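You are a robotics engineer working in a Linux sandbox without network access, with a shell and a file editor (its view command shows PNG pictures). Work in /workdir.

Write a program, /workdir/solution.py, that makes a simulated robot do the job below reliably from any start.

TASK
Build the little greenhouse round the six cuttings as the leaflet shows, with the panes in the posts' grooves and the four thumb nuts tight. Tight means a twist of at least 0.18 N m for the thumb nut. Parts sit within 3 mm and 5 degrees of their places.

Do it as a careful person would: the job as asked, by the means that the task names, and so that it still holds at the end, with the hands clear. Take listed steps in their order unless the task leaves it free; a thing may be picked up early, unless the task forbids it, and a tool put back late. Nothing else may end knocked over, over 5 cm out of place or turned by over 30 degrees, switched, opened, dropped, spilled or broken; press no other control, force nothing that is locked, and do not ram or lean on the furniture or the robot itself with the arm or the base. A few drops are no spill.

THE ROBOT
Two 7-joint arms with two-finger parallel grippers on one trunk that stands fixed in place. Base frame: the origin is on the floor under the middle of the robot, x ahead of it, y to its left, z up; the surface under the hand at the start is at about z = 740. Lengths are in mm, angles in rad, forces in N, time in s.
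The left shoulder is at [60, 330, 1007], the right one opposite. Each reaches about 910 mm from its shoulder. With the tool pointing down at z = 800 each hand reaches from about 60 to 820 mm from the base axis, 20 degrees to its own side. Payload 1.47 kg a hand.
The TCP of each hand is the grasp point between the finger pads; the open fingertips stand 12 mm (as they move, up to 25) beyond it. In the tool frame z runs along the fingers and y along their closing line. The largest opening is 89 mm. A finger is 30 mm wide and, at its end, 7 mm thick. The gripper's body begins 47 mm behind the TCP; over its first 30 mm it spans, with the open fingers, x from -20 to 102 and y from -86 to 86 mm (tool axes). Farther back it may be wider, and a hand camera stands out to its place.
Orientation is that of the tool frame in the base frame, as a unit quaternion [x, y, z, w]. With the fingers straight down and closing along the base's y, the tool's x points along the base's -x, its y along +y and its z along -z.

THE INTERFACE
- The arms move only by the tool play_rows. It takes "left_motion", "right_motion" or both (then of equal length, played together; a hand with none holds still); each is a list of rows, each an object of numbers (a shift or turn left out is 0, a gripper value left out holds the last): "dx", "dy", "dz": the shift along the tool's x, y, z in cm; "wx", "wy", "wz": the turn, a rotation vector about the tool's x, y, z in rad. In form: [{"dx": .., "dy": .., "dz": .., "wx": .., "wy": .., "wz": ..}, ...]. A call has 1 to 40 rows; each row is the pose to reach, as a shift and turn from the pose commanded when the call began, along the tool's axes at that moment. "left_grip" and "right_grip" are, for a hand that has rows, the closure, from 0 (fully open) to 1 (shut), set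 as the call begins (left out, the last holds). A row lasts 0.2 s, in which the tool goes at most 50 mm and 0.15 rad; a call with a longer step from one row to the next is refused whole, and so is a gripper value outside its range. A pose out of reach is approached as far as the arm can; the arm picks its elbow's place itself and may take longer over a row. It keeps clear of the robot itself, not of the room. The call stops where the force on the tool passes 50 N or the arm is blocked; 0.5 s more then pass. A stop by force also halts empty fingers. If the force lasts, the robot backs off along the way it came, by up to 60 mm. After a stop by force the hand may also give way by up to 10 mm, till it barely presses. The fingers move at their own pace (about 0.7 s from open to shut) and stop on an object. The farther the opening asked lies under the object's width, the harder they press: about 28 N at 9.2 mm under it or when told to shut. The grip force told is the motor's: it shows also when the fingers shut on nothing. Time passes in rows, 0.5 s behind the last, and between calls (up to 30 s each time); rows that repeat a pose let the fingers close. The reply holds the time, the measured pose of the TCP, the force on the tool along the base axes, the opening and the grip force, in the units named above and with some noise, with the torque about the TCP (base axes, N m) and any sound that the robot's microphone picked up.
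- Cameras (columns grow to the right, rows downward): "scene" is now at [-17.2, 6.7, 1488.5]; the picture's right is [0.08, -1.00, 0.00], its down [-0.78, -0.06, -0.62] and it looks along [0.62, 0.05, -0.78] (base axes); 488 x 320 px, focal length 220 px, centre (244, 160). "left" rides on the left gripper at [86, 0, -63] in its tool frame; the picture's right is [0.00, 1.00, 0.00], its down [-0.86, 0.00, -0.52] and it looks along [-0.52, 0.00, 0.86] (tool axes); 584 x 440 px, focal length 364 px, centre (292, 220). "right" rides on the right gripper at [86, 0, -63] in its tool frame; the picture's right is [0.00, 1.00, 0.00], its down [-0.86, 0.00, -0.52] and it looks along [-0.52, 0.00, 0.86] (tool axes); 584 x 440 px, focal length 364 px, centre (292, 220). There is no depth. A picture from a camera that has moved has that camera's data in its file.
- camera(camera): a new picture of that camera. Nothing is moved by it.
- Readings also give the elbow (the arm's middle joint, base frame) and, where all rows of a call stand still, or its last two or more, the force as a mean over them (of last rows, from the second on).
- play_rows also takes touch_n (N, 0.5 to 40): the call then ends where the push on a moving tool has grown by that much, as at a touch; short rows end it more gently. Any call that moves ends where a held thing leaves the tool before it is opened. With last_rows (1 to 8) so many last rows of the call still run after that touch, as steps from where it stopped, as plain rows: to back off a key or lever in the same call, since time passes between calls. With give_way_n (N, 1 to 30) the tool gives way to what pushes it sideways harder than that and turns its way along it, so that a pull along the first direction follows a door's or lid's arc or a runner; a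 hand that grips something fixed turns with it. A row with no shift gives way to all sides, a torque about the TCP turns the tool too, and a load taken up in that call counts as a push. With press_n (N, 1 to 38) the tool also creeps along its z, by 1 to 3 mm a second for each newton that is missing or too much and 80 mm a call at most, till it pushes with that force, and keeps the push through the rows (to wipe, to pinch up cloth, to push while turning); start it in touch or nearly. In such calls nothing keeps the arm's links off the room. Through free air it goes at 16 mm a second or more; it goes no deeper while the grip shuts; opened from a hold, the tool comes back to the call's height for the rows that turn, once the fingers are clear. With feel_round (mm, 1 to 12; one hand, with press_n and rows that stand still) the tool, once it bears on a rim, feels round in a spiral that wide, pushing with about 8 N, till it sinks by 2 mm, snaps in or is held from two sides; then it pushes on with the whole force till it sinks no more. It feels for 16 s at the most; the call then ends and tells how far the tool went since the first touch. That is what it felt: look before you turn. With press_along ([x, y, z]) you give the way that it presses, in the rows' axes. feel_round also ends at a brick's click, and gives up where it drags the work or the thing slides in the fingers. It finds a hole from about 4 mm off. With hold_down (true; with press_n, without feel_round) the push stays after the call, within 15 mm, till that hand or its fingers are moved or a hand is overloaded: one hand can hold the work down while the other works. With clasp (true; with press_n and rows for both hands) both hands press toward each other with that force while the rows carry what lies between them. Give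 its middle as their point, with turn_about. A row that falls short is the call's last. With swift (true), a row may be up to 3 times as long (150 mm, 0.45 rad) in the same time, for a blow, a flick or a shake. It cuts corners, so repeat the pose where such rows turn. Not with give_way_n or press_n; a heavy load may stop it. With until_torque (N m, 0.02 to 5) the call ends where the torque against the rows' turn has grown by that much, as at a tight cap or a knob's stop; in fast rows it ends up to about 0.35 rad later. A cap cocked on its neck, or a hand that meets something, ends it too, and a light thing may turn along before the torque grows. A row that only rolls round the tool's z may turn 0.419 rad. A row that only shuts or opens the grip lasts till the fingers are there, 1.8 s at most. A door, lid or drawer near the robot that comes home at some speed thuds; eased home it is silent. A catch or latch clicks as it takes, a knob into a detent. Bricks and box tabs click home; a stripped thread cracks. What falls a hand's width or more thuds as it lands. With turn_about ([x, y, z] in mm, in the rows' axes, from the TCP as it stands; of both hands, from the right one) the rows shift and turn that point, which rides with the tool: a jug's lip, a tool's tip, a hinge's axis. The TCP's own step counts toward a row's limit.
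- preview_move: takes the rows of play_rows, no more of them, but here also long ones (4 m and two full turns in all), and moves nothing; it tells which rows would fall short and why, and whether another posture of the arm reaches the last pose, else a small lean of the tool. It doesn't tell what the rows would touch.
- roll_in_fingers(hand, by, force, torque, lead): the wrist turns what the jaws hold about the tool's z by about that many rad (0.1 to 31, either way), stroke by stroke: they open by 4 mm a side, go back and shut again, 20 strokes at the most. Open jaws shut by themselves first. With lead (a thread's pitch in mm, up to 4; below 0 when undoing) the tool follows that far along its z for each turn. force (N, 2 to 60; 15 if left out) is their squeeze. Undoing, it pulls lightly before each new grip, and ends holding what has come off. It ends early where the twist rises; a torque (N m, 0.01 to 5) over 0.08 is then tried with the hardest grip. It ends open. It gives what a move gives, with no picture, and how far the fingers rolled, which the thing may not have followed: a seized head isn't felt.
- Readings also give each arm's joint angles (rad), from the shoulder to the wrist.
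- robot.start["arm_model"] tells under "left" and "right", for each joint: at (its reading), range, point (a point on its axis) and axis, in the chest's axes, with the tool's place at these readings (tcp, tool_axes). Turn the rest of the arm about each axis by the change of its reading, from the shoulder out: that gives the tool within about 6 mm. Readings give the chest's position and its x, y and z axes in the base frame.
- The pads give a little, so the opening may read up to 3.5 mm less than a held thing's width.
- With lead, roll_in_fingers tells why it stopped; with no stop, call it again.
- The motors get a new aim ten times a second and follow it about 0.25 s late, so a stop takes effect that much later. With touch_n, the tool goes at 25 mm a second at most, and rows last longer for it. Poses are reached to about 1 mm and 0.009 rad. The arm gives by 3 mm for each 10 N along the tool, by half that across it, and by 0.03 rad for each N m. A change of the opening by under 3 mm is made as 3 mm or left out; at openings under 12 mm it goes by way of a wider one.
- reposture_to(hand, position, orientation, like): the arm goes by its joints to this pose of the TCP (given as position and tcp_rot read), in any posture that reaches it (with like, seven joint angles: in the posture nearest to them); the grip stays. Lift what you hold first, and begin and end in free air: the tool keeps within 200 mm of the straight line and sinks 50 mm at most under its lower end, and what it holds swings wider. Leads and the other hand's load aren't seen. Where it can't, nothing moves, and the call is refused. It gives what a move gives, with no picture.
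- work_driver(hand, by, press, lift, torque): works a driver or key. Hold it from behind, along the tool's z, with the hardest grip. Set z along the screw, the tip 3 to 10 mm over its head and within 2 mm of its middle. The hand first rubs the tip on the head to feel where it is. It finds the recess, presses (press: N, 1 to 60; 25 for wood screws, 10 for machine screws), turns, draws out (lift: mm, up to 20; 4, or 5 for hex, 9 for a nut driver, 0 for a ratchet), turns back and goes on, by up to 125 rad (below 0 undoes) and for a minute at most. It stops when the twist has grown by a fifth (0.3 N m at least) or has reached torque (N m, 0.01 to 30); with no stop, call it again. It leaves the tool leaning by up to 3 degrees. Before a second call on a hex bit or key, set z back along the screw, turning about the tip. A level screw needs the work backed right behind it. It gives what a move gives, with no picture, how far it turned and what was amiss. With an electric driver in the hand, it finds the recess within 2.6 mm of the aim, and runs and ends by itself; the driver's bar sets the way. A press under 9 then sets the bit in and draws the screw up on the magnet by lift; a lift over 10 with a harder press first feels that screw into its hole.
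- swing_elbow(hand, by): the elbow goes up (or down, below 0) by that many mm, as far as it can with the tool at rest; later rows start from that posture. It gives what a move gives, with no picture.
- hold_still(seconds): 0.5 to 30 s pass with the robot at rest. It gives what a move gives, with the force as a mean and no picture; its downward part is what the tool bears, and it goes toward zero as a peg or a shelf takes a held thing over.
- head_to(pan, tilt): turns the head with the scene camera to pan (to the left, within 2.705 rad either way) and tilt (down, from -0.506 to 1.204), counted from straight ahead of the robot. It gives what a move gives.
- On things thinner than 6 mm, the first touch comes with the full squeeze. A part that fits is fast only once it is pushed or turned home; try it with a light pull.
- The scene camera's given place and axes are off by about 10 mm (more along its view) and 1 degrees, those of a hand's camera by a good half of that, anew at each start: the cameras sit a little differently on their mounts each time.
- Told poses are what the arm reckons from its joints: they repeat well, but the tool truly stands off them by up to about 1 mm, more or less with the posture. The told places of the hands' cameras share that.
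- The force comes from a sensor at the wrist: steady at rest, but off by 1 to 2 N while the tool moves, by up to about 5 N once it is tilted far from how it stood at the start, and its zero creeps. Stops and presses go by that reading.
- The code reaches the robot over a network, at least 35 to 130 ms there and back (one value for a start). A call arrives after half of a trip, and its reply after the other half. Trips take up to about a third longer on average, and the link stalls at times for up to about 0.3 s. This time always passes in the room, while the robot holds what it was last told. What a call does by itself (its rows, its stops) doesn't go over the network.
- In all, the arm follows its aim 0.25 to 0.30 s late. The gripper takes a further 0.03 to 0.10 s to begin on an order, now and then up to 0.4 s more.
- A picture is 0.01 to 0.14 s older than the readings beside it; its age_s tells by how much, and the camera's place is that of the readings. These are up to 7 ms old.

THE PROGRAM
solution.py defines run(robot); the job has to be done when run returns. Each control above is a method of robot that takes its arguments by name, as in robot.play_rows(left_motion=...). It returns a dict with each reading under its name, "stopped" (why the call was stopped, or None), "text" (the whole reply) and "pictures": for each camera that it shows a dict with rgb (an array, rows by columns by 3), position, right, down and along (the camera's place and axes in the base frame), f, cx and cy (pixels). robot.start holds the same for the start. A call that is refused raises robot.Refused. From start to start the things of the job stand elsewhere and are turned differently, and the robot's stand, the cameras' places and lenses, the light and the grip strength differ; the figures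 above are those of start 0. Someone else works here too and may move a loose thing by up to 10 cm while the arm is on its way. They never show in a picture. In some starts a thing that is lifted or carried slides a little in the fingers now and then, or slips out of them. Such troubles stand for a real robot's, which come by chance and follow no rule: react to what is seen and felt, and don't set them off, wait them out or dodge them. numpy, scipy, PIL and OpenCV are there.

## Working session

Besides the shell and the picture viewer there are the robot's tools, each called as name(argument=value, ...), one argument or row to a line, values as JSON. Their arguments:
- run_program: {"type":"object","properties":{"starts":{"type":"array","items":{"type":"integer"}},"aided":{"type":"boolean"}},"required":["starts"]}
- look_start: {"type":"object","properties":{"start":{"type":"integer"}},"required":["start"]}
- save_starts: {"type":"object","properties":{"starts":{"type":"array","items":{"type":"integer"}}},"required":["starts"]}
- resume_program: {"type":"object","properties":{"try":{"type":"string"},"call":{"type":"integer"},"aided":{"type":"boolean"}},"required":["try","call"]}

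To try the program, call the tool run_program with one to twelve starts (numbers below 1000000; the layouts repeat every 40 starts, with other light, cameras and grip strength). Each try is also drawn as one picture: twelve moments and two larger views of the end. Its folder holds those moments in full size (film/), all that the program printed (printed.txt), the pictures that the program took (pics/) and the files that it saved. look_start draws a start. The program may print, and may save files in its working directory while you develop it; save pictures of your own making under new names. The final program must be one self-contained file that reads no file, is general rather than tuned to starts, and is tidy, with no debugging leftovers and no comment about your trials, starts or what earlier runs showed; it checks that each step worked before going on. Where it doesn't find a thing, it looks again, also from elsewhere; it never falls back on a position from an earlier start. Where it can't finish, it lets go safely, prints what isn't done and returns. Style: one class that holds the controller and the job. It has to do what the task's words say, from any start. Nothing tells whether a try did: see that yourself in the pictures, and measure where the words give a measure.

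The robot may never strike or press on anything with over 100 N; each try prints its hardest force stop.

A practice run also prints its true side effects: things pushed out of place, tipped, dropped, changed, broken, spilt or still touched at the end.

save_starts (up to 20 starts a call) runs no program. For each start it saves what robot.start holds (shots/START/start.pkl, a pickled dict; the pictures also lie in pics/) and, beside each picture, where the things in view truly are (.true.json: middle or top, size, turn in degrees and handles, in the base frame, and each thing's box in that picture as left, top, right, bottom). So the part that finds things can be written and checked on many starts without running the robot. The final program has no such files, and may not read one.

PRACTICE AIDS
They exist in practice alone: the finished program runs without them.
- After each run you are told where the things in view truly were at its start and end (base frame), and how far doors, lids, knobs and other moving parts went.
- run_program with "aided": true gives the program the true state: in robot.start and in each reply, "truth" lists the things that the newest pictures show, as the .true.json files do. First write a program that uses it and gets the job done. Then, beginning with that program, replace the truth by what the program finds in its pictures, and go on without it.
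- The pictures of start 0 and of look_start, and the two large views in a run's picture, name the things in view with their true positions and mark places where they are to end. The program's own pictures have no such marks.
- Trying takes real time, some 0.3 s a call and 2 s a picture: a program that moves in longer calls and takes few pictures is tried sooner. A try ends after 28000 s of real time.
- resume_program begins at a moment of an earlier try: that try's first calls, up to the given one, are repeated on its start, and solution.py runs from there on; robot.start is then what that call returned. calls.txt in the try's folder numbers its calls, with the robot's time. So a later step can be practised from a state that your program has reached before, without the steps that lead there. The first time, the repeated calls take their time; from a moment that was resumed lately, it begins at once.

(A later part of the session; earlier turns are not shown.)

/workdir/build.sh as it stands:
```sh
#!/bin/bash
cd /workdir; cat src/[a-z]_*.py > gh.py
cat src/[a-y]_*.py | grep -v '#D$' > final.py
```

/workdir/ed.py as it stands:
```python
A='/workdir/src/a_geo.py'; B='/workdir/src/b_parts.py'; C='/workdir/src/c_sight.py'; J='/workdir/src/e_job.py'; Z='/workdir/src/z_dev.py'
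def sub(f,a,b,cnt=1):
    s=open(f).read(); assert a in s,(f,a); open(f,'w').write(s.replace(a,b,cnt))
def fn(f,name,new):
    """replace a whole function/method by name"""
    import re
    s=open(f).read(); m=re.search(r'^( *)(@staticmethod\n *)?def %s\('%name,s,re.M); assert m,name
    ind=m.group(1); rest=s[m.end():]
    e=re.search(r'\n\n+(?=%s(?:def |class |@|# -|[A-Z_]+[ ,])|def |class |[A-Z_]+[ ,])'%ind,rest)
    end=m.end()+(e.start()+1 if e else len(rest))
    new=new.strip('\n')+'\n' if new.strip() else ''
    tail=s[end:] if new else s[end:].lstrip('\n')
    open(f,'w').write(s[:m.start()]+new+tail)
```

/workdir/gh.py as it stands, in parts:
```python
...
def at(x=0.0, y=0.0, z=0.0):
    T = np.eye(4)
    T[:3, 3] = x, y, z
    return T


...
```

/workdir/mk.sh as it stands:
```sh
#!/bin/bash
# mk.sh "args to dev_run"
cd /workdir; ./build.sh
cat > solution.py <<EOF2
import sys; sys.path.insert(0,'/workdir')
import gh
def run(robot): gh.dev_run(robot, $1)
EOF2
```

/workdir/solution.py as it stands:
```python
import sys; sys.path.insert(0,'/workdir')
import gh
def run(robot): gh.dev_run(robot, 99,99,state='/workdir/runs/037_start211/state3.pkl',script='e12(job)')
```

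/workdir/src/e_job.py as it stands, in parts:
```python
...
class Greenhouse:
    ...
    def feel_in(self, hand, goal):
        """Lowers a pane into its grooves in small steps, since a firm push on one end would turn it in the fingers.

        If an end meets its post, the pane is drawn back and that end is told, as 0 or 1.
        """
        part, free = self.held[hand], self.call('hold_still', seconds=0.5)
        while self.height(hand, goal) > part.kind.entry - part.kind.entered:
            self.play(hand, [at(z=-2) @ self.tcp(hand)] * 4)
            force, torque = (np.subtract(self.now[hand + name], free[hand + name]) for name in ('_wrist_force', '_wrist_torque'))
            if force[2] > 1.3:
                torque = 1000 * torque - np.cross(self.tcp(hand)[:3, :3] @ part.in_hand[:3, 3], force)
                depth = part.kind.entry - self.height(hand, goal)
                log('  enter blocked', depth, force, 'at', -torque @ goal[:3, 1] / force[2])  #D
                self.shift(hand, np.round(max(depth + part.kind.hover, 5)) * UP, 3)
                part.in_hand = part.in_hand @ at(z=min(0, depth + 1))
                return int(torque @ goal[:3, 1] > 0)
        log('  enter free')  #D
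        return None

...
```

```bash
cd /workdir && sed -n 860,1150p src/e_job.py
```

```text
        part.lost = False

    def confirm(self, hand, part, seat):
        """Checks in pictures that the part which the hand has just left sits in its seat; a pane shows that from aside."""
        sort, above = part.kind, at(z=15) @ self.tcp(hand)
        views = self.look_from(hand, [above @ at(y=side) for side in (60, -60)]) if sort in PANES else [self.snap(hand)]
        for turn in (70, -70, None):
            if sort is not ROOF:
                self.shows_base(views, hand)
            goal = self.base @ seat
            T, support = fit_seated(views, sort, goal, self.solids(part, opaque=True))
            off = inv(goal) @ T
            views and self.dev_draw('done', views[-1], [(sort.edges, T)])  #D
            log('  confirm', sort.name, support, off[:3, 3], np.degrees(turn_of(off)), self.dev_error(sort, T))  #D
            if support > (0.35 if sort in PANES else 0.25) and sits(off):
                part.seat = seat
                return
            views += self.look_from(hand, [above @ rot('z', turn)]) if turn else []
        part.pose, part.lost = T, support < 0.35
        raise Setback(f'a {sort.name} does not sit')

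    def carry_out(self, move):
        hand, part, goal, seat = move.hand, move.part, move.goal.pose, move.goal.seat
        if part.kind is ROOF and seat is not None:
            before = self.base
            self.view_base(hand, at(z=ROOF.above) @ goal @ inv(move.way.in_hand))
            goal = levelled(self.base @ inv(before) @ goal, goal[2, 3])
        self.take(hand, part, move.way)
        if not (part.kind is NUT and self.rod_of(part)):
            if seat is None:
                return self.park(hand, goal)
            goal = self.insert_pane(hand, goal) if part.kind in PANES else self.insert(hand, goal)
        self.settle(hand, goal)
        if part.kind is NUT:
            self.tighten(hand, goal)
        else:
            self.let_go(hand)
        self.confirm(hand, part, seat)

    def view_base(self, hand, near):
        """Measures the base with the empty hand from round about a pose."""
        views = []
        for shift in ((-40, 0, -60), (30, 0, -40), (0, 0, -20)):
            if reaches(hand, near @ at(*shift)):
                self.travel(hand, near @ at(*shift), OPEN)
                views.append(self.snap(hand))
        self.measure_base(views, hand)

    # ------------------------------------------------------------ a pane that lies flat

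    def way_to_brink(self, part):
        """Two straight shifts that bring the pane to where it juts out over the table's edge, and the room that they need."""
        sort, (low, high) = part.kind, self.board
        flat, middle = laid_flat(sort, part.pose), middle_of(sort, part.pose) * (1, 1, 0)
        things, brink = self.obstacles(part, *self.loose(NUT)), low[0] + sort.top / 2 - OVERHANG
        things = things[things[:, 0, 2] + extents(things)[:, 2] > BOARD_Z + 1]
        goals = self.parking_goals(part)

        def swept(T, way):
            return moved([at(*shift) @ T for shift in np.linspace((0, 0, 0), way, 2 + int(norm(way) / 8))], sort.solid)

        def clear(T, way):
            room = gaps(swept(T, way), things, 5)
            return (room >= np.minimum(room[0] - 1 + 0.5 * np.arange(len(room)), 4)).all()

        firsts = [np.array([x, y, 0.0]) for x, y in itertools.product(range(-180, 181, 30), repeat=2)
                  if x == y == 0 or middle[0] + x > brink + 20 and low[1] + 50 < middle[1] + y < high[1] - 50]
        firsts = [first for first in firsts if clear(part.pose, first)]
        ends = [np.array([brink - middle[0], y, 0.0]) for y in range(-400, 401, 25) if low[1] + 50 < middle[1] + y < high[1] - 50]
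        for end in sorted(ends, key=norm):
            ways = sorted(firsts, key=lambda first: norm(first) + norm(end - first) + 30 * first.any())
            for first in [first for first in ways if first.any() or end[0] < -20 or not end[1]]:
                if clear(at(*first) @ flat if first.any() else part.pose, end - first):
                    if gap(moved(at(*end) @ flat, sort.solid), things) > 3 and self.plan(part, goals, 50, pose=at(*end) @ flat):
                        return first if first.any() else end, joined(swept(part.pose, first), swept(at(*first) @ flat, end - first))
                    break
        return None, None

    def press_for(self, part, way):
        """A hand and a pose in which its shut fingers can press on the pane and go that way with it, or None."""
        things, options = self.obstacles(part), []
        for x, z in itertools.product((0, 25, -25, 45, -45), (0, 18, -18, 33, -33)):
            point = carry(part.pose, (x, 0, part.kind.top / 2 + z)) + 5 * UP
            for side, lean in itertools.product(range(0, 360, 30), (0, 12, 24)) if point[0] + way[0] > self.board[0][0] + 22 else []:
                T = grip(point, side, lean, 0, depth=-15 * np.sin(np.radians(lean))).tool
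                path = np.array([at(*(k * way + height * UP)) @ T for k, height in ((0, 40), (0, 0), (1, 0), (1, 40))])
                options += [(self.effort(hand, path).mean() + np.hypot(x, z) / 12, hand, path) for hand in SIDES]
        for cost, hand, path in sorted(options, key=lambda option: option[0]):
            poses = np.concatenate([np.linspace(A, B, 8) for A, B in zip(path, path[1:])])
            if np.isfinite(cost) and gap(moved(poses, gripper(0)), things) > 3:
                return hand, path[0]
        return None

    def drag(self, part):
        """Draws a pane that lies flat toward the table's edge, where it can be taken by its faces; tells if it could."""
        way, room = self.way_to_brink(part) if abs(part.pose[2, 1]) > 0.75 else (None, None)
        log('drag', way)  #D
        if way is None or norm(way) < 1.5:
            return False
        nuts = [nut for nut in self.loose(NUT) if gap(moved(nut.pose, NUT.solid), room) < 6]
        if nuts:
            before, self.keep_free = self.keep_free, joined(self.keep_free, room)
            move, self.keep_free = self.next_move(nuts, []), before
            return move is not None and not self.carry_out(move)
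        for share in (1, 0.6, 0.3):
            leg = share * way * min(1, 150 / norm(way))
            hand, above = self.press_for(part, leg) or (None, None)
            if hand is not None:
                self.travel(hand, above, 0)
                self.shift(hand, -55 * UP, 4, touch_n=3)
                start = self.tcp(hand)
                poses = [at(*shift) @ start for shift in np.linspace((0, 0, 0), leg, 2 + int(norm(leg) / 7))]
                self.play(hand, [start] * 4 + poses + poses[-1:] * 2, start, press_n=6, press_along=(-start[2, :3]).tolist())
                self.shift(hand, 45 * UP, 8)
                part.pose = at(*leg) @ laid_flat(part.kind, part.pose)
                self.measure_part(part, self.look(hand, middle_of(part.kind, part.pose), 220, (0, 70, -70)))
                return True
        return False

    # ------------------------------------------------------------ the job

    def empty_hands(self):
        """Gets both hands empty and clear of things."""
        for hand in SIDES:
            if self.held[hand] is not None:
                self.set_aside(hand)
            elif gap(moved(self.tcp(hand), self.body(hand)), self.obstacles()) < 15:
                self.set_fingers(hand, max(self.opening[hand], self.now[hand + '_grip_width'] + RELEASE))
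                self.back_off(hand)

    def check_base(self):
        """Finds the base afresh, in case it has been moved; it is taken to be in place if something hides it."""
        hand, before = 'left' if self.base[1, 3] > 0 else 'right', self.base
        views = self.look(hand, carry(self.base, BASE_TOP * UP), 400, (0, 60))
        if views and not self.shows_base(views, hand):
            T, support = self.sight_base(views, before)
            if support > 0.3 and self.shows_base(views, hand, levelled(T, BOARD_Z)):
                self.base_home = at(*(self.base - before)[:2, 3]) @ self.base_home

    def work_off(self, pending, act):
        """Acts until nothing is pending; after a setback it first finds what has gone astray."""
        troubles, seated = 0, 0
        while True:
            try:
                if self.upset:
                    self.empty_hands()
                    self.check_base()
                    self.find_lost()
                    self.upset = False
                if not pending():
                    return
                act()
            except Setback as trouble:
                print('Setback:', trouble)
                log('SETBACK', trouble)  #D
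                self.dev_setback(trouble)  #D
                count = sum(part.seat is not None for part in self.parts)
                troubles, seated, self.upset = 1 if count > seated else troubles + 1, max(count, seated), True
                if troubles > PATIENCE:
                    raise

    def move_one(self, *choices):
        """Makes the easiest move for the first of these pairs of parts and seats that allows one."""
        for parts, seats in choices:
            move = self.next_move(parts, seats)
            if move is not None:
                return self.carry_out(move)
            if parts and parts[0].kind in PANES and self.drag(parts[0]):
                return None
        raise Setback('no hand can take the next part')

    def working_place(self):
        """The nearest place of the base at which an upright hand reaches each nut."""
        for back in range(0, 200, 5):
            base = at(x=-back) @ self.base
            tools = [at(*carry(base @ seat, (0, 0, NUT.above + 45))) @ DOWN for seat in NUT.seats]
            if all(max(arm_state(hand, T)[0][0] for hand in SIDES) > 14 for T in tools):
                break
        return base

    def pinch_for(self, goal, grips):
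        """A hand and one of the grips that serve to slide the base to the goal."""
        things = joined(self.fixtures, self.solids(), moved(self.base, BASE.solid[1:]))
        options = [(way.cost + self.effort(hand, np.array([T @ way.tool @ at(z=z) for T in (self.base, goal) for z in (0, -90)])).sum(),
                    hand, way) for hand in SIDES for way in grips]
        for cost, hand, way in sorted(options, key=lambda option: option[0]):
            poses = [self.base @ way.tool @ at(z=-z) for z in range(0, 91, 30)]
            if np.isfinite(cost) and gap(moved(poses, gripper(way.width + 16)), things) > 2:
                return hand, way
        raise Setback('no hand can take hold of the base')

    def near_base(self, sort, margin):
        """The loose parts that lie within a margin of where the base is or is to go."""
        return [part for part in self.loose(sort) if gap(moved(part.pose, sort.solid), self.keep_free, 99) < margin]

    def clear_way(self):
        """Parks a nut that lies in the base's way, or puts a pot that does into a pocket."""
        self.move_one((self.near_base(POT, 12), self.free_seats(POT)[::-1][:3]), (self.near_base(NUT, 6), []),
                      (self.loose(POT), self.free_seats(POT)[2:]))

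    def slide_base(self, goal, grips, ease=0):
        """Slides the base to the goal; with ease the hand rises so far and takes weight off it."""
        hand, way = self.pinch_for(goal, grips)
        self.travel(hand, self.base @ way.tool @ at(z=-90), way.width + 16)
        view = self.snap(hand)
        self.measure_base([view], hand)
        if self.nudge(hand, view.tool, self.base @ way.tool, np.zeros(3), 5, touch_n=5):
            raise Setback('the hand met something on its way to the base')
        width = self.set_fingers(hand, 0)
        self.shift(hand, ease * UP)
        for _ in range(3):
            start, before = self.tcp(hand), levelled(self.base, BOARD_Z)
            stopped = self.nudge(hand, start, levelled(goal, BOARD_Z) @ inv(before) @ start, np.zeros(3), 6)
            log('  slid', width, stopped, self.now[hand + '_wrist_force'], self.now[hand + '_wrist_torque'])  #D
            self.base = levelled(self.tcp(hand) @ inv(start) @ before, BOARD_Z)
            if stopped or not self.shows_base([self.snap(hand)], hand) or norm((goal - self.base)[:2, 3]) < 1.2:
                break
        self.shift(hand, -ease * UP)
        self.set_fingers(hand, way.width + 16)
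        self.shift(hand, -90 * self.tcp(hand)[:3, 2], 12)
        self.measure_base([self.snap(hand)], hand)

    def bring_near(self):
        """Draws the base to where all its rods are within reach."""
        goal = self.working_place()
        self.keep_free = moved(goal, solid((-96, 96 + apart(goal, self.base), -124, 124, 0, 200)))
        self.work_off(lambda: (self.base - goal)[0, 3] > 4,
                      lambda: self.clear_way() if self.near_base(POT, 12) + self.near_base(NUT, 6) else self.slide_base(goal, RIB_GRIPS))

    def install(self, *sorts):
        """Puts all the parts of these sorts in their places."""
        def act():
            if not any(map(self.loose, sorts)):
                self.find_missing()
            parts = [part for sort in sorts for part in self.loose(sort)]
            if not parts:
                raise Setback(f'a {next(filter(self.missing, sorts)).name} was not found')
            fallen_or_in_front = sorted(parts, key=lambda part: (tilt_of(part.pose) < 6, part.pose[0, 3]))
            groups = [[part] for part in fallen_or_in_front] if sorts == PANES else [parts]
            self.move_one(*[(group, self.free_seats(group[0].kind)) for group in groups])

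        if POST in sorts:
            self.work_off(lambda: self.near_base(NUT, 25), lambda: self.move_one((self.near_base(NUT, 25), [])))
        self.work_off(lambda: any(map(self.free_seats, sorts)), act)

    def finish(self):
        """Slides the greenhouse back by its handle to where its base stood, and takes the hands away."""
        for _ in range(2):
            try:
                if norm((self.base_home - self.base)[:2, 3]) > 2.2:
                    self.slide_base(self.base_home, HANDLE_GRIPS, 3)
            except Setback as trouble:
                print('Setback:', trouble)
                self.empty_hands()
                self.check_base()
        self.rest(*SIDES)

    def give_up(self, trouble):
        """Lets go of whatever is held, takes the hands away and tells what isn't done."""
        for way_out in (self.empty_hands, self.lay_down, lambda: self.rest(*SIDES)):
            try:
                way_out()
            except Setback as more:
                print('Setback:', more)
        print('Stopped:', trouble)
        for sort in filter(self.free_seats, STEPS):
            print(f'Not done: {len(self.free_seats(sort))} x {sort.name}')

    def lay_down(self):
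        """Lowers what a hand still holds until it touches, and lets go of it."""
        for hand in SIDES:
            if self.held[hand] is not None:
                self.shift(hand, (TABLE_Z - self.tcp(hand)[2, 3]) * UP, 5, touch_n=3)
                self.let_go(hand)

    def stages(self):
        return [self.survey, self.bring_near] + [lambda sorts=sorts: self.install(*sorts) for sorts in ((POT,), (POST,), PANES, (ROOF,), (NUT,))] + [self.finish]


def run(robot):
    job = Greenhouse(robot)
    try:
        for stage in job.stages():
            stage()
    except Setback as trouble:
        job.give_up(trouble)
    else:
        print('The greenhouse is built and its four nuts are tight.')
```

```bash
cd /workdir && cat src/b_parts.py; cat src/z_dev.py
```

```text
# ---------------------------------------------------------------- the parts

BOARD_Z, TABLE_Z = 749.0, 740.0
BOARD_CHROMA = (-0.13, -0.06)
LEAFLET_LEAN, LEAFLET_HEIGHT = 20.0, 235.0
UP = np.array([0.0, 0.0, 1.0])
CORNERS = [(75, 103), (75, -103), (-75, 103), (-75, -103)]
POCKETS = [(x, y) for x in (31, -31) for y in (0, 58, -58)]
GROOVES = [(6.5, 0, 100), (0, 6.5, 100)]
POT_HEIGHT, HOLDER_TOP = 40.0, 22.0
POCKET_FLOOR, POST_FLOOR, BASE_TOP, WALL_TOP, ROD_TIP = 14.0, 17.0, 22.0, 117.0, 138.0


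def furniture(low, high):
    """The board between two corners and the table, with room left for whatever stands beside the board."""
    beside = [(low[0], high[0], rim + way * far, rim + way * 500, TABLE_Z, TABLE_Z + height)
              for way, rim in ((-1, low[1]), (1, high[1])) for far, height in ((58, 9), (98, 61), (122, 101))]
    return solid((low[0], high[0], low[1], high[1], 0, BOARD_Z), (low[0] - 20, 1500, -1500, 1500, 0, TABLE_Z), *beside)


def edge(a, b, face, other, radius=0.0, spacing=4.0):
    """Samples of a straight edge: point, direction, its two faces' normals, radius if round, and a mark."""
    a, b = np.array(a, float), np.array(b, float)
    count = max(1, round(norm(b - a) / spacing))
    t = (np.arange(count)[:, None] + 0.5) / count
    return np.c_[a + (b - a) * t, np.tile([*unit(b - a), *face, *other, radius, 0], (count, 1))]


def vivid(*edges):
    """Marks edges whose part is brighter or redder than what lies beside it."""
    return np.c_[np.vstack(edges)[:, :13], np.ones(sum(map(len, edges)))]


def carried(T, edges):
    """The edges of a part that has the pose T."""
    ways = (edges[:, 3:12].reshape(-1, 3, 3) @ T[:3, :3].T).reshape(-1, 9)
    return np.c_[carry(T, edges[:, :3]), ways, edges[:, 12:]]


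def outline(corners, z, face=UP, spacing=4.0, flare=0.0):
    """The edges round a level face; corners run anticlockwise round a solid, clockwise round a hole."""
    rows = []
    for (xa, ya), (xb, yb) in zip(corners, np.roll(corners, -1, 0)):
        wall = unit(np.array([yb - ya, xa - xb, 0.0])) - flare * UP
        rows.append(edge((xa, ya, z), (xb, yb, z), face, wall, spacing=spacing))
    return np.vstack(rows)


def oblong(hx, hy, x=0.0, y=0.0):
    return np.array([(-hx, -hy), (hx, -hy), (hx, hy), (-hx, hy)]) + (x, y)


def ring(radius, count, x=0.0, y=0.0):
    """A polygon whose sides touch the circle."""
    angle = np.arange(count) * 2 * np.pi / count
    return np.c_[np.cos(angle), np.sin(angle)] * radius / np.cos(np.pi / count) + (x, y)


def flanks(a, b, radius, spacing, face=(0, 0, 0), other=(0, 0, 0)):
    """Both outlines of a round bar from a to b."""
    return np.vstack([edge(a, b, face, other, side * radius, spacing) for side in (1, -1)])


def uprights(hx, hy, z0, z1, spacing):
    return np.vstack([edge((sx * hx, sy * hy, z0), (sx * hx, sy * hy, z1), (sx, 0, 0), (0, sy, 0), spacing=spacing)
                      for sx in (1, -1) for sy in (1, -1)])


def frame(hx, hy, top, spacing):
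    """All twelve edges of a box."""
    return np.vstack([outline(oblong(hx, hy), top, UP, spacing), outline(oblong(hx, hy), 0, -UP, spacing),
                      uprights(hx, hy, 0, top, spacing)])


def skin(corners, profile, pieces=1):
    """Patches (middle, outward area) of the surface that an outline sweeps along a profile of (scale, z)."""
    corners = np.vstack([np.linspace(a, b, pieces, endpoint=False) for a, b in zip(corners, np.roll(corners, -1, 0))])
    grid = np.array([np.c_[scale * corners, np.full(len(corners), z)] for scale, z in profile])
    a, b, c, d = grid[:-1], np.roll(grid[:-1], -1, 1), np.roll(grid[1:], -1, 1), grid[1:]
    return np.concatenate([(a + b + c + d) / 4, np.cross(c - a, d - b) / 2], 2).reshape(-1, 6)


def base_edges():
    rows = [outline(oblong(96, 124), BASE_TOP, spacing=5)]
    rows += [outline(oblong(20.4, 20.4, x, y)[::-1], BASE_TOP, spacing=8) for x, y in POCKETS]
    for x, y in CORNERS:
        rows.append(outline(oblong(12.7, 12.7, x, y)[::-1], BASE_TOP, spacing=8))
        rows.append(flanks((x, y, BASE_TOP + 10), (x, y, ROD_TIP - 2), 3.0, 8))
    return np.vstack(rows)


def post_edges():
    top = [(-12, -12), (12, -12), (12, -2.4), (6.5, -2.4), (6.5, 2.4), (12, 2.4), (12, 12),
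           (2.4, 12), (2.4, 6.5), (-2.4, 6.5), (-2.4, 12), (-12, 12)]
    rows = [vivid(outline(top, 100, spacing=2.5), outline(ring(3.75, 10)[::-1], 100)),
            outline(oblong(12, 12), 0, -UP), uprights(12, 12, 2, 98, 8)]
    for lip in (2.4, -2.4):
        rows.append(edge((12, lip, 2), (12, lip, 98), (1, 0, 0), (1, 0, 0), spacing=12))
        rows.append(edge((lip, 12, 2), (lip, 12, 98), (0, 1, 0), (0, 1, 0), spacing=12))
    return np.vstack(rows)


def rounded(half, corner):
    """A square with rounded corners and sides that bulge a little."""
    side = half - 0.25
    points = np.outer(1j ** np.arange(4), [half, side + (half - corner) * 1j, (side - 0.29 * corner) * (1 + 1j),
                                           half - corner + side * 1j]).ravel()
    return np.c_[points.real, points.imag]


def pot_edges():
    rim = rounded(23.1, 5.5)
    inner = outline(0.93 * rim[::-1], POT_HEIGHT)
    inner[:, 9:12] = UP + 1e-3 * inner[:, 9:12]
    rows = [outline(rim, POT_HEIGHT), inner, outline(rounded(17.5, 3.7), 0, -UP, flare=0.12)]
    for x, y in itertools.product((1, -1), repeat=2):
        rows.append(flanks((13.9 * x, 13.9 * y, 3), (17.7 * x, 17.7 * y, 34), 3.7, 4, (x, 0, -0.12), (0, y, -0.12)))
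    return vivid(*rows)


def pot_skins():
    rim = 23 * np.array([(1, -0.88), (1, 0), (1, 0.88), (0.88, 1), (0, 1), (-0.88, 1)])
    rim = np.vstack([rim, -rim])
    wall = [(0, 0), (0.4, 0), (0.65, 0), (0.76, 0), (0.79, 5), (0.84, 15), (0.9, 26), (0.95, 36), (1, 40), (0.91, 40)]
    return {'clay': skin(rim, wall, 2), 'soil': skin(rim, [(0.91, 40), (0.75, 40), (0.45, 40), (0, 40)], 2)}


def pane_edges(half):
    return vivid(*[edge((2 - half, side * 1.5, 94), (half - 2, side * 1.5, 94), UP, (0, side, 0), spacing=6)
                   for side in (1, -1)], uprights(half, 1.5, 4, 90, 6))


def holder_edges(half):
    """The two pairs of blocks between which a pane stands on the board."""
    return vivid(*[outline(oblong(8, 4, x * half, y), HOLDER_TOP, spacing=3) for x in (2 / 3, -2 / 3) for y in (6, -6)])


def brink_edges():
    """The board's front side, with the origin on its upper edge."""
    return np.vstack([edge((0, -430, z), (0, 430, z), face, (-1, 0, 0), spacing=8) for z, face in ((0, UP), (TABLE_Z - BOARD_Z, -UP))])


def rod_edges():
    """The end of a rod that stands out of the roof, with the origin at its tip."""
    return np.vstack([flanks((0, 0, -11), (0, 0, -1), 3.0, 1.0), outline(ring(3.0, 12), 0)])


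def roof_edges():
    rows = [outline(oblong(90, 118), 10, spacing=6), outline(oblong(34, 8), 32, spacing=5)]
    rows += [outline(oblong(60, 38.2, 0, y)[::-1], 10, spacing=7) for y in (49, -49)]
    rows += [outline(ring(4.1, 10, x, y)[::-1], 10) for x, y in CORNERS]
    return np.vstack(rows)


def nut_edges():
    return np.vstack([outline(ring(13.2, 24), 13), vivid(outline(ring(3.1, 10)[::-1], 13)),
                      outline(ring(13.2, 24), 3, -UP), flanks((0, 0, 3), (0, 0, 13), 13.2, 3.5)])


def finger_edges():
    """The outlines of the open fingers, in the tool's frame."""
    rows = []
    for side in (1, -1):
        pad, back = side * OPEN / 2, side * (OPEN / 2 + 7.7)
        rows += [edge((-10, pad, 10.7), (11, pad, 10.7), (0, -side, 0), UP, spacing=2),
                 edge((-14.4, pad, 7), (-14.4, pad, -7), (0, -side, 0), (-1, 0, 0), spacing=1.5),
                 edge((15, back, -3), (15, back, 9), (1, 0, 0), (0, side, 0), spacing=1.5),
                 edge((15, pad + 3 * side, 10.7), (15, pad + 6 * side, 10.7), (1, 0, 0), UP, spacing=0.75)]
    return np.vstack(rows)


def grip(point, side, lean, width, cost=0.0, depth=12.0, shift=0.0, skew=np.eye(4), rough=False):
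    """A way to hold a part: the tool turned to a side and leaning, its tips a depth beyond the point.

    The tool may come at the part askew, and the closing pads then turn it square.
    A rough grip serves only to set the part down where it can be taken better.
    """
    tool = at(*point) @ rot('z', side) @ rot('y', -lean) @ DOWN @ at(x=shift, z=depth - fingertip(width))
    return SimpleNamespace(tool=about(point, skew) @ tool, in_hand=inv(tool), width=width, lean=lean, cost=cost,
                           square=np.allclose(skew, np.eye(4)), rough=rough)


def pot_grips():
    sides, top = range(0, 360, 90), (0, 0, POT_HEIGHT)
    square = itertools.product(sides, range(-80, 81, 5), (18, 9))
    askew = itertools.product(sides, range(0, 66, 5), (0, 12, -12, 22, -22, 30, -30),
                              ((11, 0), (11, 12), (11, -12), (7, 6), (7, -6)))
    return ([grip(top, side, lean, 46.0, (18 - depth) / 10, depth) for side, lean, depth in square]
            + [grip(top, side, lean, 46.0, 12.5 - depth + (turn / 12) ** 2 + abs(shift) / 6, depth, shift, rot('z', turn))
               for side, lean, turn, (depth, shift) in askew if turn or shift])


def post_grips():
    return [grip((0, 0, 76), side, lean, 24.0, (12 - depth) / 6, depth) for side in range(0, 360, 90)
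            for lean in range(-90, 91, 5) for depth in ((12, 4, -1) if abs(lean) > 35 else (12,))]


def sees_end(half, in_hand):
    """Whether the hand's camera sees the face of one end of a pane that is held so."""
    side = np.sign(in_hand[0, 0])
    to_camera = inv(LENS) @ in_hand
    end = carry(to_camera, [(side * half, 0, 0), (side * half, 0, 94)])
    return (end[:, 1] > -0.5 * end[:, 2]).all() and side * inv(to_camera)[0, 3] > half + 12


def clears(misses):
    """Whether each end of a pane clears its post, if the pane is off by so much lengthwise, and sideways at each end."""
    along, first, second = misses.T
    return np.array([(along < 1.6) & (abs(first) < 1), (along > -1.6) & (abs(second) < 1)])


def pane_grips(half):
    grips = []
    for side, lean, slant in itertools.product((0, 180), range(-10, 41, 5), (0, 5, -5, 10, -10, 16, -16, 21, -21)):
        depth = 20 if abs(slant) <= 5 else 14 if abs(slant) <= 10 else 9
        for offset in range(-30, int(half) - 15, 10):
            point = (offset * (1 - side / 90), 0, 94 + 12 - depth)
            grips.append(grip(point, side, lean, 3.0, (slant / 5) ** 2 + (offset / 35) ** 2, skew=rot('x', slant)))
    rims = ([at(x, 0, 94) for x in np.linspace(16 - half, half - 16, 7)]
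            + [at(end * half, 0, z) @ rot('y', 90 * end) for end in (1, -1) for z in (25, 50, 75)])
    for rim, side, lean, slant in itertools.product(rims, (0, 180), range(-45, 46, 15), range(-45, 46, 15)):
        way = grip((0, 0, 0), side, lean, 3.0, 4 + (slant / 15) ** 2, 13 - abs(slant) / 7.5, 0, rot('x', slant), True)
        way.tool, way.in_hand = rim @ way.tool, way.in_hand @ inv(rim)
        grips.append(way)
    for way in grips:
        way.cost += 0 if way.rough or sees_end(half, way.in_hand) else 8
    return grips


def roof_grips():
    return [grip((0, 0, 25 + 15 * np.sin(np.radians(abs(lean)))), side, lean, *((16.0, 0.0), (68.0, 1.0))[side // 90 % 2])
            for side in range(0, 360, 90) for lean in range(-30, 31, 5)]


def nut_grips():
    holds = [(6, 0), (6, 7), (6, -7), (3, 0), (3, 7), (3, -7)]
    return [grip((0, 0, 8), side, lean, 26.5, abs(lean) / 10 + abs(shift) / 7 + (6 - depth) / 3, depth, shift,
                 rough=(lean, depth, shift) != (0, 6, 0))
            for side in range(0, 360, 15) for lean in (0, 5, 10, 15, 20, 30, 45, -10, -20, -30, -45)
            for depth, shift in holds + [(0, 0), (0, 7), (0, -7), (3, 11), (3, -11)] * (abs(lean) > 20)]


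def righted(sort, T):
    """Of the two poses of a part that is alike at both ends, the one with its top up or toward the robot."""
    flipped = T @ about(sort.top / 2 * UP, rot('x', 180))
    return flipped if sort is not ROOF and 3 * T[2, 2] - T[0, 2] < 0 else T


def middle_of(sort, T):
    return carry(T, sort.top / 2 * UP)


def laid_flat(sort, T):
    """The pose in which a pane that slopes a little lies flat on the board."""
    middle, turn = middle_of(sort, T), Rotation.align_vectors([UP], [T[:3, 1] * np.sign(T[2, 1])])[0].as_rotvec()
    return at(z=BOARD_Z + 1.5 - middle[2]) @ about(middle, step((0, 0, 0), turn)) @ T


def kind(name, top, edges, boxes, **more):
    """A sort of part with its top face's height, its edges and its solid; also

    seats: where its sort belongs on the base; turns: those that leave it the same;
    entry and above: how far over its seat it may first touch, and is clear of its neighbours;
    hover and entered: how far over its entry it is lined up, and how far under it it has surely gone in;
    signs, enough: the edges by which it is found on the board, and the support that they need;
    colour, skins: its colour as a whole and patch by patch; grips: the ways to hold it;
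    play: how far it may shift and turn in the fingers, as far as its edges tell, along and about the tool's axes;
    fallen: the edges that show when it has fallen over; wire: a few of them; spines: its long edges and their halves;
    stands: tilts, each with a cost, from which it falls upright; lying: its pose on one side.
    """
    usual = dict(colour=None, signs=edges, fallen=edges, enough=0.45, hover=4, entered=6, stands=[], play=(1.5, 0.5, 4, 0.7, 5, 0.7))
    return SimpleNamespace(name=name, top=top, edges=edges, solid=solid(*boxes), **{**usual, **more})


def pane_kind(name, half, seats):
    return kind(name, 94, pane_edges(half), [block(half, 1.5, 0, 94)], seats=seats, turns=(0, 180), entry=95, above=127,
                hover=9, entered=7, enough=0.3, signs=np.vstack([pane_edges(half), holder_edges(half)]), grips=pane_grips(half),
                play=(0.01, 0.5, 0.01, 0.5, 0.01, 0.5), fallen=vivid(frame(half, 1.5, 94, 6)), wire=frame(half, 0.01, 94, 26),
                spines=[(at(), half), (at(half, 0, 47) @ rot('y', 90), 47)])


BASE = kind('base', BASE_TOP, base_edges(),
            [block(96, 124, 0, BASE_TOP)] + [block(3, 3, BASE_TOP, ROD_TIP, x, y) for x, y in CORNERS])
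POT = kind('cutting', POT_HEIGHT, pot_edges(),
           [block(19.8, 19.8, 0, 20), block(23, 23, 20, POT_HEIGHT), block(13, 13, POT_HEIGHT, 84)],
           seats=[at(x, y, POCKET_FLOOR) for x, y in POCKETS], turns=range(0, 360, 90),
           entry=BASE_TOP - POCKET_FLOOR, above=60, entered=4.5, grips=pot_grips(), enough=0.36,
           colour='pot', skins=pot_skins(),
           play=(1.5, 0.5, 4, 4, 5, 3), lying=at(-35, 0, 17.4) @ rot('y', 82.5),
           stands=[(about((17, 0, 0), rot('y', 10)) @ rot('z', side), 2) for side in range(0, 360, 90)])
POST = kind('post', 100, post_edges(), [block(12, 12, 0, 100)],
            seats=[at(x, y, POST_FLOOR) @ rot('z', turn) for (x, y), turn in zip(CORNERS, (180, 90, -90, 0))],
            turns=(0,), entry=ROD_TIP - POST_FLOOR, above=ROD_TIP - POST_FLOOR + 14, grips=post_grips(),
            lying=at(-50, 0, 12) @ rot('y', 90), wire=frame(12, 12, 100, 14), spines=[(at(12, 12, 50) @ rot('y', 90), 50)])
SHORT_PANE = pane_kind('short pane', 67.5, [at(0, y, BASE_TOP) for y in (103, -103)])
LONG_PANE = pane_kind('long pane', 95.5, [at(x, 0, BASE_TOP) @ rot('z', 90) for x in (75, -75)])
ROOF = kind('roof', 10, roof_edges(), [block(90, 118, 0, 10), block(34, 8, 10, 32)], seats=[at(z=WALL_TOP)],
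            turns=(0, 180), entry=ROD_TIP - WALL_TOP, above=ROD_TIP - WALL_TOP + 14, grips=roof_grips(),
            play=(2, 0.5, 3, 2, 4, 1), wire=roof_edges()[::6],
            spines=[(at(90, 0, 10) @ rot('z', 90), 118), (at(0, 118, 10), 90)])
NUT = kind('thumb nut', 13, nut_edges(), [block(12.5, 12.5, 0, 13)],
           seats=[at(x, y, WALL_TOP + 10) for x, y in CORNERS], turns=range(0, 360, 15), entry=11, above=26,
           grips=nut_grips(), play=(0.3, 0.3, 3, 0.3, 2, 0.3), colour='brass',
           stands=[(about((13.2, 0, 0), rot('y', tilt)) @ at(z=-2) @ rot('z', side), tilt / 10)
                   for side in range(0, 360, 15) for tilt in (20, 35)],
           skins={'brass': skin(ring(13.2, 20), [(0.2, 0), (0.5, 0), (0.5, 3), (0.8, 3), (1, 3), (1, 6), (1, 10),
                                                 (1, 13), (0.8, 13), (0.5, 13), (0.2, 13)])})
PANES = (SHORT_PANE, LONG_PANE)
STEPS = (POT, POST, SHORT_PANE, LONG_PANE, ROOF, NUT)
ROD_EDGES, FINGER_EDGES = rod_edges(), finger_edges()
RIB_GRIPS = [grip((x, y, POCKET_FLOOR + 2 + 15 * np.sin(np.radians(lean))), side + turn, lean, width, cost, 0)
             for places, side, width, cost in (([(0, 0), (0, 58), (0, -58)], 90, 21.2, 0),
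                                               (list(itertools.product((31, -31), (29, -29))), 0, 17.2, 1))
             for x, y in places for turn in (0, 180) for lean in (0, 5)]
HANDLE_GRIPS = [grip((0, 0, WALL_TOP + 25 + 15 * np.sin(np.radians(abs(lean)))), side, lean, 16.0)
                for side in (0, 180) for lean in range(-35, 36, 5)]
BACK_OFF, LIFT, RELEASE, OVERHANG = 55.0, 32.0, 5.5, 39.0
NUT_TORQUE = 0.28
PATIENCE = 10
ROUND = [(1, 0), (1, 1), (0, 1), (-1, 1), (-1, 0), (-1, -1), (0, -1), (1, -1), (1, 0), (0, 0), (0, 0)]
FLOORS = (0, 22, 44, 66, 96, 127)
JIGGLES = [(0, 0), (0, 0), (2, 0), (0, 1.5), (1, 0.5), (0, 2.5), (3, 0)]
PROBES = [(0, 0), (0, 0), (1, 0), (-1, 0), (0, 1), (0, -1), (2, 0), (-2, 0), (1, 1), (-1, -1), (1, -1), (-1, 1)]
PANE_PROBES = list(itertools.product((0, 2, -2, 4, -4, 6, -6), (0, 1.2, -1.2), (0, 1.2, -1.2)))


# ======== development only
import pickle, os, time, re
np.set_printoptions(linewidth=220, suppress=True, precision=2)
DEV = SimpleNamespace(file=None, truth=[], calls=0, pics=0, draw=True, job=None, max_setbacks=3, cheat=True, drop=None, drop_at=None, rng=np.random.default_rng(5), setbacks=0)


def log(*words):
    text = ' '.join('%.2f' % w if isinstance(w, float) else str(w) for w in words)
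    text = re.sub(r'stopped in row (\d+) \(\w+ hand\): the force on the tool changed[^\[]*?(line[^\[]*?)?(?= -?\d|$| \[)', r'touch@\1', text)
    text = re.sub(r' +', ' ', text).replace('[ ', '[').replace(' ]', ']')
    if DEV.file is None:
        print(text)
    else:
        DEV.file.write('%d %.0fs %s\n' % (DEV.calls, DEV.job.now.get('clock', 0), text)); DEV.file.flush()


class Proxy:
    def __init__(self, robot):
        self.r, self.start, self.Refused = robot, robot.start, robot.Refused

    def __getattr__(self, name):
        def call(**k):
            DEV.calls += 1
            out = getattr(self.r, name)(**k)
            DEV.pics += len(out.get('pictures') or {})
            if name != 'camera':
                with open('joints.txt', 'a') as f:
                    for h in SIDES:
                        if h + '_motion' in k or k.get('hand') == h:
                            f.write('%d %s %s %s %s\n' % (DEV.calls, h, np.round(out[h + '_position']), np.round(np.degrees(out[h + '_joint angles'])), np.round(out[h + '_elbow'])))
            if out.get('truth'):
                DEV.truth = out['truth']
            if out.get('stopped') and 'touch_n' not in k:
                log('    stop', name, out['stopped'])
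            if out.get('sound'):
                log('    sound', out['sound'])
            return out
        return call


def dev_error(self, sort, T):
    c = carry(T, [0, 0, {'cutting': 42, 'roof': 16}.get(sort.name, sort.top / 2)])
    near = [t for t in DEV.truth if sort.name in t['name']]
    if not near:
        return ''
    t = min(near, key=lambda t: norm(c - t['centre']))
    period = {'cutting': 90, 'post': 360, 'thumb nut': 1}.get(sort.name, 180)
    yaw = wrap(bearing(T[:3, 0]) + (90 if sort is ROOF else 0) - t['yaw'], period)
    return 'err %s yaw %.0f tilt %.0f/%.0f' % (np.round(c - t['centre'], 1), yaw, tilt_of(T), t['tilt']) if norm(c - t['centre']) < 40 else 'err far'


def dev_draw(self, tag, view, items):
    if not DEV.draw:
        return
    im = np.clip(view.image, 0, 255).astype('u1').copy()
    for edges, T in items:
        P, _, _, s = facing(view.pose[:3, 3], edges, T)
        for u in project(view, P[s])[0]:
            if abs(u).max() < 3000:
                cv2.circle(im, tuple(np.round(u * 16).astype(int).tolist()), 9, (255, 0, 0), -1, cv2.LINE_AA, 4)
    cv2.imwrite('o%03d_%s.jpg' % (DEV.calls, tag), im[:, :, ::-1], [cv2.IMWRITE_JPEG_QUALITY, 90])


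def light(view):
    return SimpleNamespace(**{**vars(view), 'slopes': None, 'image': view.image.astype(np.float16)})


def dev_study(self, sort, place, views):
    pickle.dump((sort.name, place, [light(v) for v in views], DEV.truth, self.blockers()), open('study%03d.pkl' % DEV.calls, 'wb'))


def dev_setback(self, trouble):
    DEV.setbacks += 1
    if DEV.setbacks > DEV.max_setbacks or str(trouble).endswith(('was not found', 'next part')) and DEV.setbacks > 0 and getattr(DEV, 'last', 0) == str(trouble):
        raise RuntimeError('too many: %s' % trouble)
    DEV.last = str(trouble)
    if 0:
        raise RuntimeError('too many: %s' % trouble)


def dev_refind(self):
    for part in [p for p in self.parts if p.lost and DEV.truth]:
        k = part.kind
        others = [carry(self.pose(p), [0, 0, {'cutting': 42, 'roof': 16}.get(k.name, k.top / 2)]) for p in self.parts if p.kind is k and p is not part]
        near = [t for t in DEV.truth if k.name in t['name'] and all(norm(c - t['centre']) > 12 for c in others) and norm((t['centre'] - part.pose[:3, 3])[:2]) < 200]
        log('TRUE', [(t['centre'], t['yaw'], t['tilt']) for t in near])


def dev_view(self, hand, view):
    with open('views.pkl', 'ab') as f:
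        part = self.held[hand]
        pickle.dump(dict(n=DEV.calls, hand=hand, pose=view.pose, tool=view.tool, balance=self.balance[hand], w=self.now[hand + '_grip_width'], base=self.base, truth=DEV.truth,
                         held=part and (part.kind.name, part.in_hand),
                         parts=[(p.kind.name, self.pose(p), p.seat is not None) for p in self.parts]), f)


def dev_route(self, hand, start, goal, way, poses, things):
    part = self.held[hand]
    if apart(start, goal) > 100:
        h = bottoms(poses @ part.in_hand, part.kind.solid) - BOARD_Z
        log('  route', 'low' if len(way) > 2 else 'HIGH', len(poses), 'harm %.0f' % self.harm(hand, poses, things), np.round(h[::3]).astype(int))


real_take, real_play = Greenhouse.take, Greenhouse.play


def take(self, hand, part, way):
    DEV.drop_at = None
    real_take(self, hand, part, way)
    plan = (DEV.drop or {}).get(part.kind.name)
    if isinstance(plan, list):
        DEV.drop_at = plan.pop(0) if plan else None
    elif plan and DEV.rng.random() < plan:
        DEV.drop_at = int(DEV.rng.integers(3, 32))


def play(self, hand, poses, start=None, opening=None, **options):
    part, poses = self.held[hand], list(poses)
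    if part is None or DEV.drop_at is None or options or opening is not None:
        DEV.drop_at = None if options else DEV.drop_at
        return real_play(self, hand, poses, start, opening, **options)
    if len(poses) < DEV.drop_at:
        DEV.drop_at -= len(poses)
        return real_play(self, hand, poses, start)
    real_play(self, hand, poses[:DEV.drop_at], start)
    DEV.drop_at, self.held[hand], part.pose, part.lost = None, None, self.tcp(hand) @ part.in_hand, True
    real_play(self, hand, [self.tcp(hand)] * 4, opening=part.width + 14)
    log('DROP', part.kind.name, part.pose[:3, 3] - self.base[:3, 3], tilt_of(part.pose))
    raise Setback(f'a {part.kind.name} was dropped')


for f in (take, play, dev_route, dev_error, dev_draw, dev_study, dev_setback, dev_view, dev_refind):
    setattr(Greenhouse, f.__name__, f)


def dev_save(job, name):
    saved = {key: value for key, value in vars(job).items() if key != 'robot'}
    saved['now'] = {key: value for key, value in job.now.items() if key != 'pictures'}
    saved['parts'] = [SimpleNamespace(**{**vars(p), 'kind': p.kind.name, 'seat': None if p.seat is None else [s is p.seat for s in p.kind.seats].index(True)}) for p in job.parts]
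    saved['held'] = {h: p and [q is p for q in job.parts].index(True) for h, p in job.held.items()}
    saved['counts'] = DEV.calls, DEV.pics
    pickle.dump(saved, open(name, 'wb'))


def dev_load(job, state):
    saved = pickle.load(open(state, 'rb'))
    DEV.calls, DEV.pics = saved.pop('counts')
    vars(job).update(saved)
    for part in job.parts:
        part.kind = next(k for k in STEPS if k.name == part.kind)
        part.seat = None if part.seat is None else part.kind.seats[part.seat]
    job.held = {h: None if k is None else job.parts[k] for h, k in job.held.items()}
    if job.board:
        job.fixtures = joined(job.fixtures[:1], furniture(*job.board), job.fixtures[9:])


def dev_run(robot, first=0, last=99, state=None, script=None, **options):
    vars(DEV).update(options)
    DEV.rng = np.random.default_rng(options.get('seed', int(robot.start['left_position'][0] * 10)))
    job = DEV.job = Greenhouse(Proxy(robot))
    DEV.file = open('log.txt', 'w')
    DEV.t_shut, DEV.p_shut = 0, 0
    if state:
        dev_load(job, state)
    try:
        if script:
            import exp
            eval(script, vars(exp), {'job': job})
        for k, stage in list(enumerate(job.stages()))[first:last + 1]:
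            t = time.process_time()
            stage()
            dev_save(job, 'state%d.pkl' % k)
            log('== stage', k, 'done; cpu %.0f' % (time.process_time() - t))
        print('ok')
    except Exception as e:
        import traceback
        DEV.file.write(traceback.format_exc()); DEV.file.flush()
        print('FAILED', repr(e)[:200])
    dev_save(job, 'end.pkl')
    print('calls', DEV.calls)
```

```bash
cd /workdir && python3 - <<'E'
from ed import *
sub(J,"                part.in_hand = part.in_hand @ at(z=min(0, depth + 1))\n","")
E
./mk.sh "max_setbacks=14"
```

```text
(no output)
```

run_program(
  starts=[245,247,248,256],
  aided=true,
)

```text
start 245: the program ran to its end; ended at 1993 s after 815 calls; force stops 0; side effects: none; picture: runs/044_start245/film.png
truly, at the start (base frame, mm): cocoon cutting middle [595.0, -404.0, 791.0], turned -163.0 degrees; cocoon cutting middle [702.0, -223.0, 791.0], turned 16.0 degrees; cocoon cutting middle [558.0, -503.0, 787.0], turned 141.0 degrees; cocoon cutting middle [620.0, -216.0, 791.0], turned 178.0 degrees; cocoon cutting middle [563.0, -321.0, 791.0], turned -157.0 degrees; cocoon cutting middle [702.0, -467.0, 791.0], turned -56.0 degrees; corner post middle [580.0, 370.0, 799.0], turned 0.0 degrees; corner post middle [580.0, 308.0, 799.0], turned 180.0 degrees; corner post middle [580.0, 246.0, 799.0], turned -90.0 degrees; corner post middle [580.0, 184.0, 799.0], turned 90.0 degrees; long pane middle [835.0, -335.0, 796.0], turned -90.0 degrees; long pane middle [790.0, -335.0, 796.0], turned -90.0 degrees; short pane middle [745.0, -335.0, 796.0], turned -90.0 degrees; short pane middle [700.0, -335.0, 796.0], turned -90.0 degrees; greenhouse roof middle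 [785.0, 326.0, 765.0], turned 159.0 degrees; thumb nut middle [520.0, 48.0, 755.0], turned -16.0 degrees
truly, at the end (base frame, mm): cocoon cutting middle [685.0, 25.0, 805.0], turned -91.0 degrees; cocoon cutting middle [748.0, 23.0, 805.0], turned 180.0 degrees; cocoon cutting middle [686.0, -91.0, 805.0], turned -90.0 degrees; cocoon cutting middle [748.0, -34.0, 805.0], turned 180.0 degrees; cocoon cutting middle [686.0, -33.0, 805.0], turned 179.0 degrees; cocoon cutting middle [748.0, -92.0, 805.0], turned 90.0 degrees; corner post middle [641.0, -137.0, 816.0], turned -2.0 degrees; corner post middle [792.0, 68.0, 816.0], turned 179.0 degrees; corner post middle [642.0, 69.0, 816.0], turned -88.0 degrees; long pane middle [791.0, -35.0, 818.0], turned 90.0 degrees; long pane middle [641.0, -34.0, 818.0], turned -90.0 degrees; short pane middle [717.0, 69.0, 818.0], turned 0.0 degrees; greenhouse roof middle [716.0, -34.0, 882.0], turned 90.0 degrees; thumb nut middle [792.0, 68.0, 882.0], turned -31.0 degrees
Setback: a thumb nut slipped out
ok
calls 815

start 247: the program ran to its end; ended at 1917 s after 772 calls; force stops 0; side effects: none; picture: runs/044_start247/film.png
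truly, at the start (base frame, mm): cocoon cutting middle [481.0, -87.0, 791.0], turned 55.0 degrees; cocoon cutting middle [507.0, 18.0, 791.0], turned 117.0 degrees; cocoon cutting middle [679.0, -410.0, 786.0], turned 44.0 degrees; cocoon cutting middle [567.0, -131.0, 791.0], turned -3.0 degrees; cocoon cutting middle [852.0, -289.0, 791.0], turned 134.0 degrees; cocoon cutting middle [558.0, -347.0, 791.0], turned -76.0 degrees; corner post middle [530.0, 470.0, 799.0], turned 0.0 degrees; corner post middle [530.0, 408.0, 799.0], turned -180.0 degrees; corner post middle [530.0, 346.0, 799.0], turned -90.0 degrees; corner post middle [530.0, 284.0, 799.0], turned 90.0 degrees; long pane middle [785.0, -235.0, 796.0], turned -90.0 degrees; long pane middle [740.0, -235.0, 796.0], turned -90.0 degrees; short pane middle [695.0, -235.0, 796.0], turned -90.0 degrees; short pane middle [650.0, -235.0, 796.0], turned -90.0 degrees; greenhouse roof middle [702.0, 470.0, 765.0], turned 32.0 degrees; thumb nut middle [707.0, -104.0, 755.0], turned 120.0 degrees
truly, at the end (base frame, mm): cocoon cutting middle [698.0, 7.0, 805.0], turned -90.0 degrees; cocoon cutting middle [635.0, 64.0, 805.0], turned -180.0 degrees; cocoon cutting middle [635.0, 7.0, 805.0], turned 90.0 degrees; cocoon cutting middle [697.0, 64.0, 805.0], turned 1.0 degrees; cocoon cutting middle [697.0, 123.0, 805.0], turned 90.0 degrees; cocoon cutting middle [634.0, 124.0, 805.0], turned 0.0 degrees; corner post middle [591.0, -38.0, 816.0], turned 0.0 degrees; corner post middle [740.0, 168.0, 816.0], turned 179.0 degrees; corner post middle [590.0, 168.0, 816.0], turned -90.0 degrees; long pane middle [741.0, 64.0, 818.0], turned -90.0 degrees; long pane middle [590.0, 65.0, 818.0], turned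 -90.0 degrees; short pane middle [666.0, 169.0, 818.0], turned 0.0 degrees; short pane middle [666.0, -37.0, 818.0], turned 180.0 degrees; greenhouse roof middle [665.0, 65.0, 882.0], turned 90.0 degrees; thumb nut middle [591.0, -38.0, 882.0], turned 171.0 degrees; thumb nut middle [740.0, 168.0, 882.0], turned 34.0 degrees
Setback: a cutting is not where it was
Setback: a cutting was not gripped
Setback: a cutting was not gripped
ok
calls 772

start 248: the program ran to its end; ended at 1829 s after 707 calls; force stops 0; side effects: none; picture: runs/044_start248/film.png
truly, at the start (base frame, mm): cocoon cutting middle [496.0, -218.0, 791.0], turned 14.0 degrees; cocoon cutting middle [494.0, -545.0, 773.0], turned -92.0 degrees; cocoon cutting middle [665.0, -461.0, 791.0], turned 151.0 degrees; cocoon cutting middle [594.0, -315.0, 791.0], turned -67.0 degrees; cocoon cutting middle [480.0, -305.0, 791.0], turned 66.0 degrees; cocoon cutting middle [481.0, -407.0, 791.0], turned 161.0 degrees; corner post middle [530.0, 370.0, 799.0], turned 0.0 degrees; corner post middle [530.0, 308.0, 799.0], turned 180.0 degrees; corner post middle [530.0, 246.0, 799.0], turned -90.0 degrees; corner post middle [530.0, 184.0, 799.0], turned 90.0 degrees; long pane middle [785.0, -335.0, 796.0], turned -90.0 degrees; long pane middle [740.0, -335.0, 796.0], turned -90.0 degrees; short pane middle [695.0, -335.0, 796.0], turned -90.0 degrees; short pane middle [650.0, -335.0, 796.0], turned -90.0 degrees; greenhouse roof middle [731.0, 332.0, 765.0], turned -109.0 degrees; thumb nut middle [617.0, 122.0, 755.0], turned -15.0 degrees
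truly, at the end (base frame, mm): cocoon cutting middle [698.0, -35.0, 805.0], turned 0.0 degrees; cocoon cutting middle [635.0, -93.0, 805.0], turned 180.0 degrees; cocoon cutting middle [696.0, 24.0, 805.0], turned -180.0 degrees; cocoon cutting middle [634.0, 23.0, 805.0], turned 0.0 degrees; cocoon cutting middle [698.0, -92.0, 805.0], turned -180.0 degrees; cocoon cutting middle [635.0, -36.0, 805.0], turned -180.0 degrees; corner post middle [591.0, -138.0, 816.0], turned -1.0 degrees; corner post middle [741.0, 68.0, 816.0], turned -179.0 degrees; corner post middle [591.0, 68.0, 816.0], turned -90.0 degrees; long pane middle [741.0, -36.0, 818.0], turned 90.0 degrees; long pane middle [592.0, -35.0, 818.0], turned 90.0 degrees; short pane middle [666.0, 67.0, 818.0], turned 0.0 degrees; greenhouse roof middle [665.0, -35.0, 882.0], turned -90.0 degrees; thumb nut middle [591.0, 68.0, 882.0], turned -165.0 degrees; thumb nut middle [741.0, 68.0, 882.0], turned -73.0 degrees; drip tube middle [517.0, -744.0, 752.0]
ok
calls 707

start 256: the program ran to its end; ended at 1848 s after 697 calls; force stops 0; side effects: none; picture: runs/044_start256/film.png
truly, at the start (base frame, mm): cocoon cutting middle [478.0, -132.0, 791.0], turned -106.0 degrees; cocoon cutting middle [641.0, -479.0, 763.0], turned 16.0 degrees; cocoon cutting middle [428.0, -396.0, 791.0], turned 134.0 degrees; cocoon cutting middle [563.0, -163.0, 791.0], turned -70.0 degrees; cocoon cutting middle [789.0, -324.0, 791.0], turned 67.0 degrees; cocoon cutting middle [519.0, -391.0, 791.0], turned -130.0 degrees; corner post middle [480.0, 420.0, 799.0], turned 0.0 degrees; corner post middle [480.0, 358.0, 799.0], turned -180.0 degrees; corner post middle [480.0, 296.0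, 799.0], turned -90.0 degrees; corner post middle [480.0, 234.0, 799.0], turned 90.0 degrees; long pane middle [735.0, -285.0, 796.0], turned -90.0 degrees; long pane middle [690.0, -285.0, 796.0], turned -90.0 degrees; short pane middle [645.0, -285.0, 796.0], turned -90.0 degrees; short pane middle [600.0, -285.0, 796.0], turned -90.0 degrees; greenhouse roof middle [659.0, 378.0, 765.0], turned 95.0 degrees; thumb nut middle [523.0, 224.0, 755.0], turned 95.0 degrees
truly, at the end (base frame, mm): cocoon cutting middle [647.0, 15.0, 805.0], turned -90.0 degrees; cocoon cutting middle [646.0, 73.0, 805.0], turned 90.0 degrees; cocoon cutting middle [583.0, 75.0, 805.0], turned -90.0 degrees; cocoon cutting middle [584.0, -42.0, 805.0], turned -90.0 degrees; cocoon cutting middle [647.0, -42.0, 805.0], turned -180.0 degrees; cocoon cutting middle [585.0, 16.0, 805.0], turned -90.0 degrees; corner post middle [541.0, -87.0, 816.0], turned -1.0 degrees; corner post middle [690.0, 119.0, 816.0], turned -179.0 degrees; corner post middle [540.0, 118.0, 816.0], turned -90.0 degrees; corner post middle [691.0, -87.0, 816.0], turned 89.0 degrees; long pane middle [691.0, 17.0, 818.0], turned 90.0 degrees; long pane middle [541.0, 15.0, 818.0], turned -90.0 degrees; short pane middle [615.0, -87.0, 818.0], turned -179.0 degrees; greenhouse roof middle [615.0, 16.0, 882.0], turned 90.0 degrees; thumb nut middle [541.0, -87.0, 882.0], turned 28.0 degrees; thumb nut middle [690.0, 119.0, 882.0], turned 23.0 degrees
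Setback: a post slipped out
ok
calls 697
```

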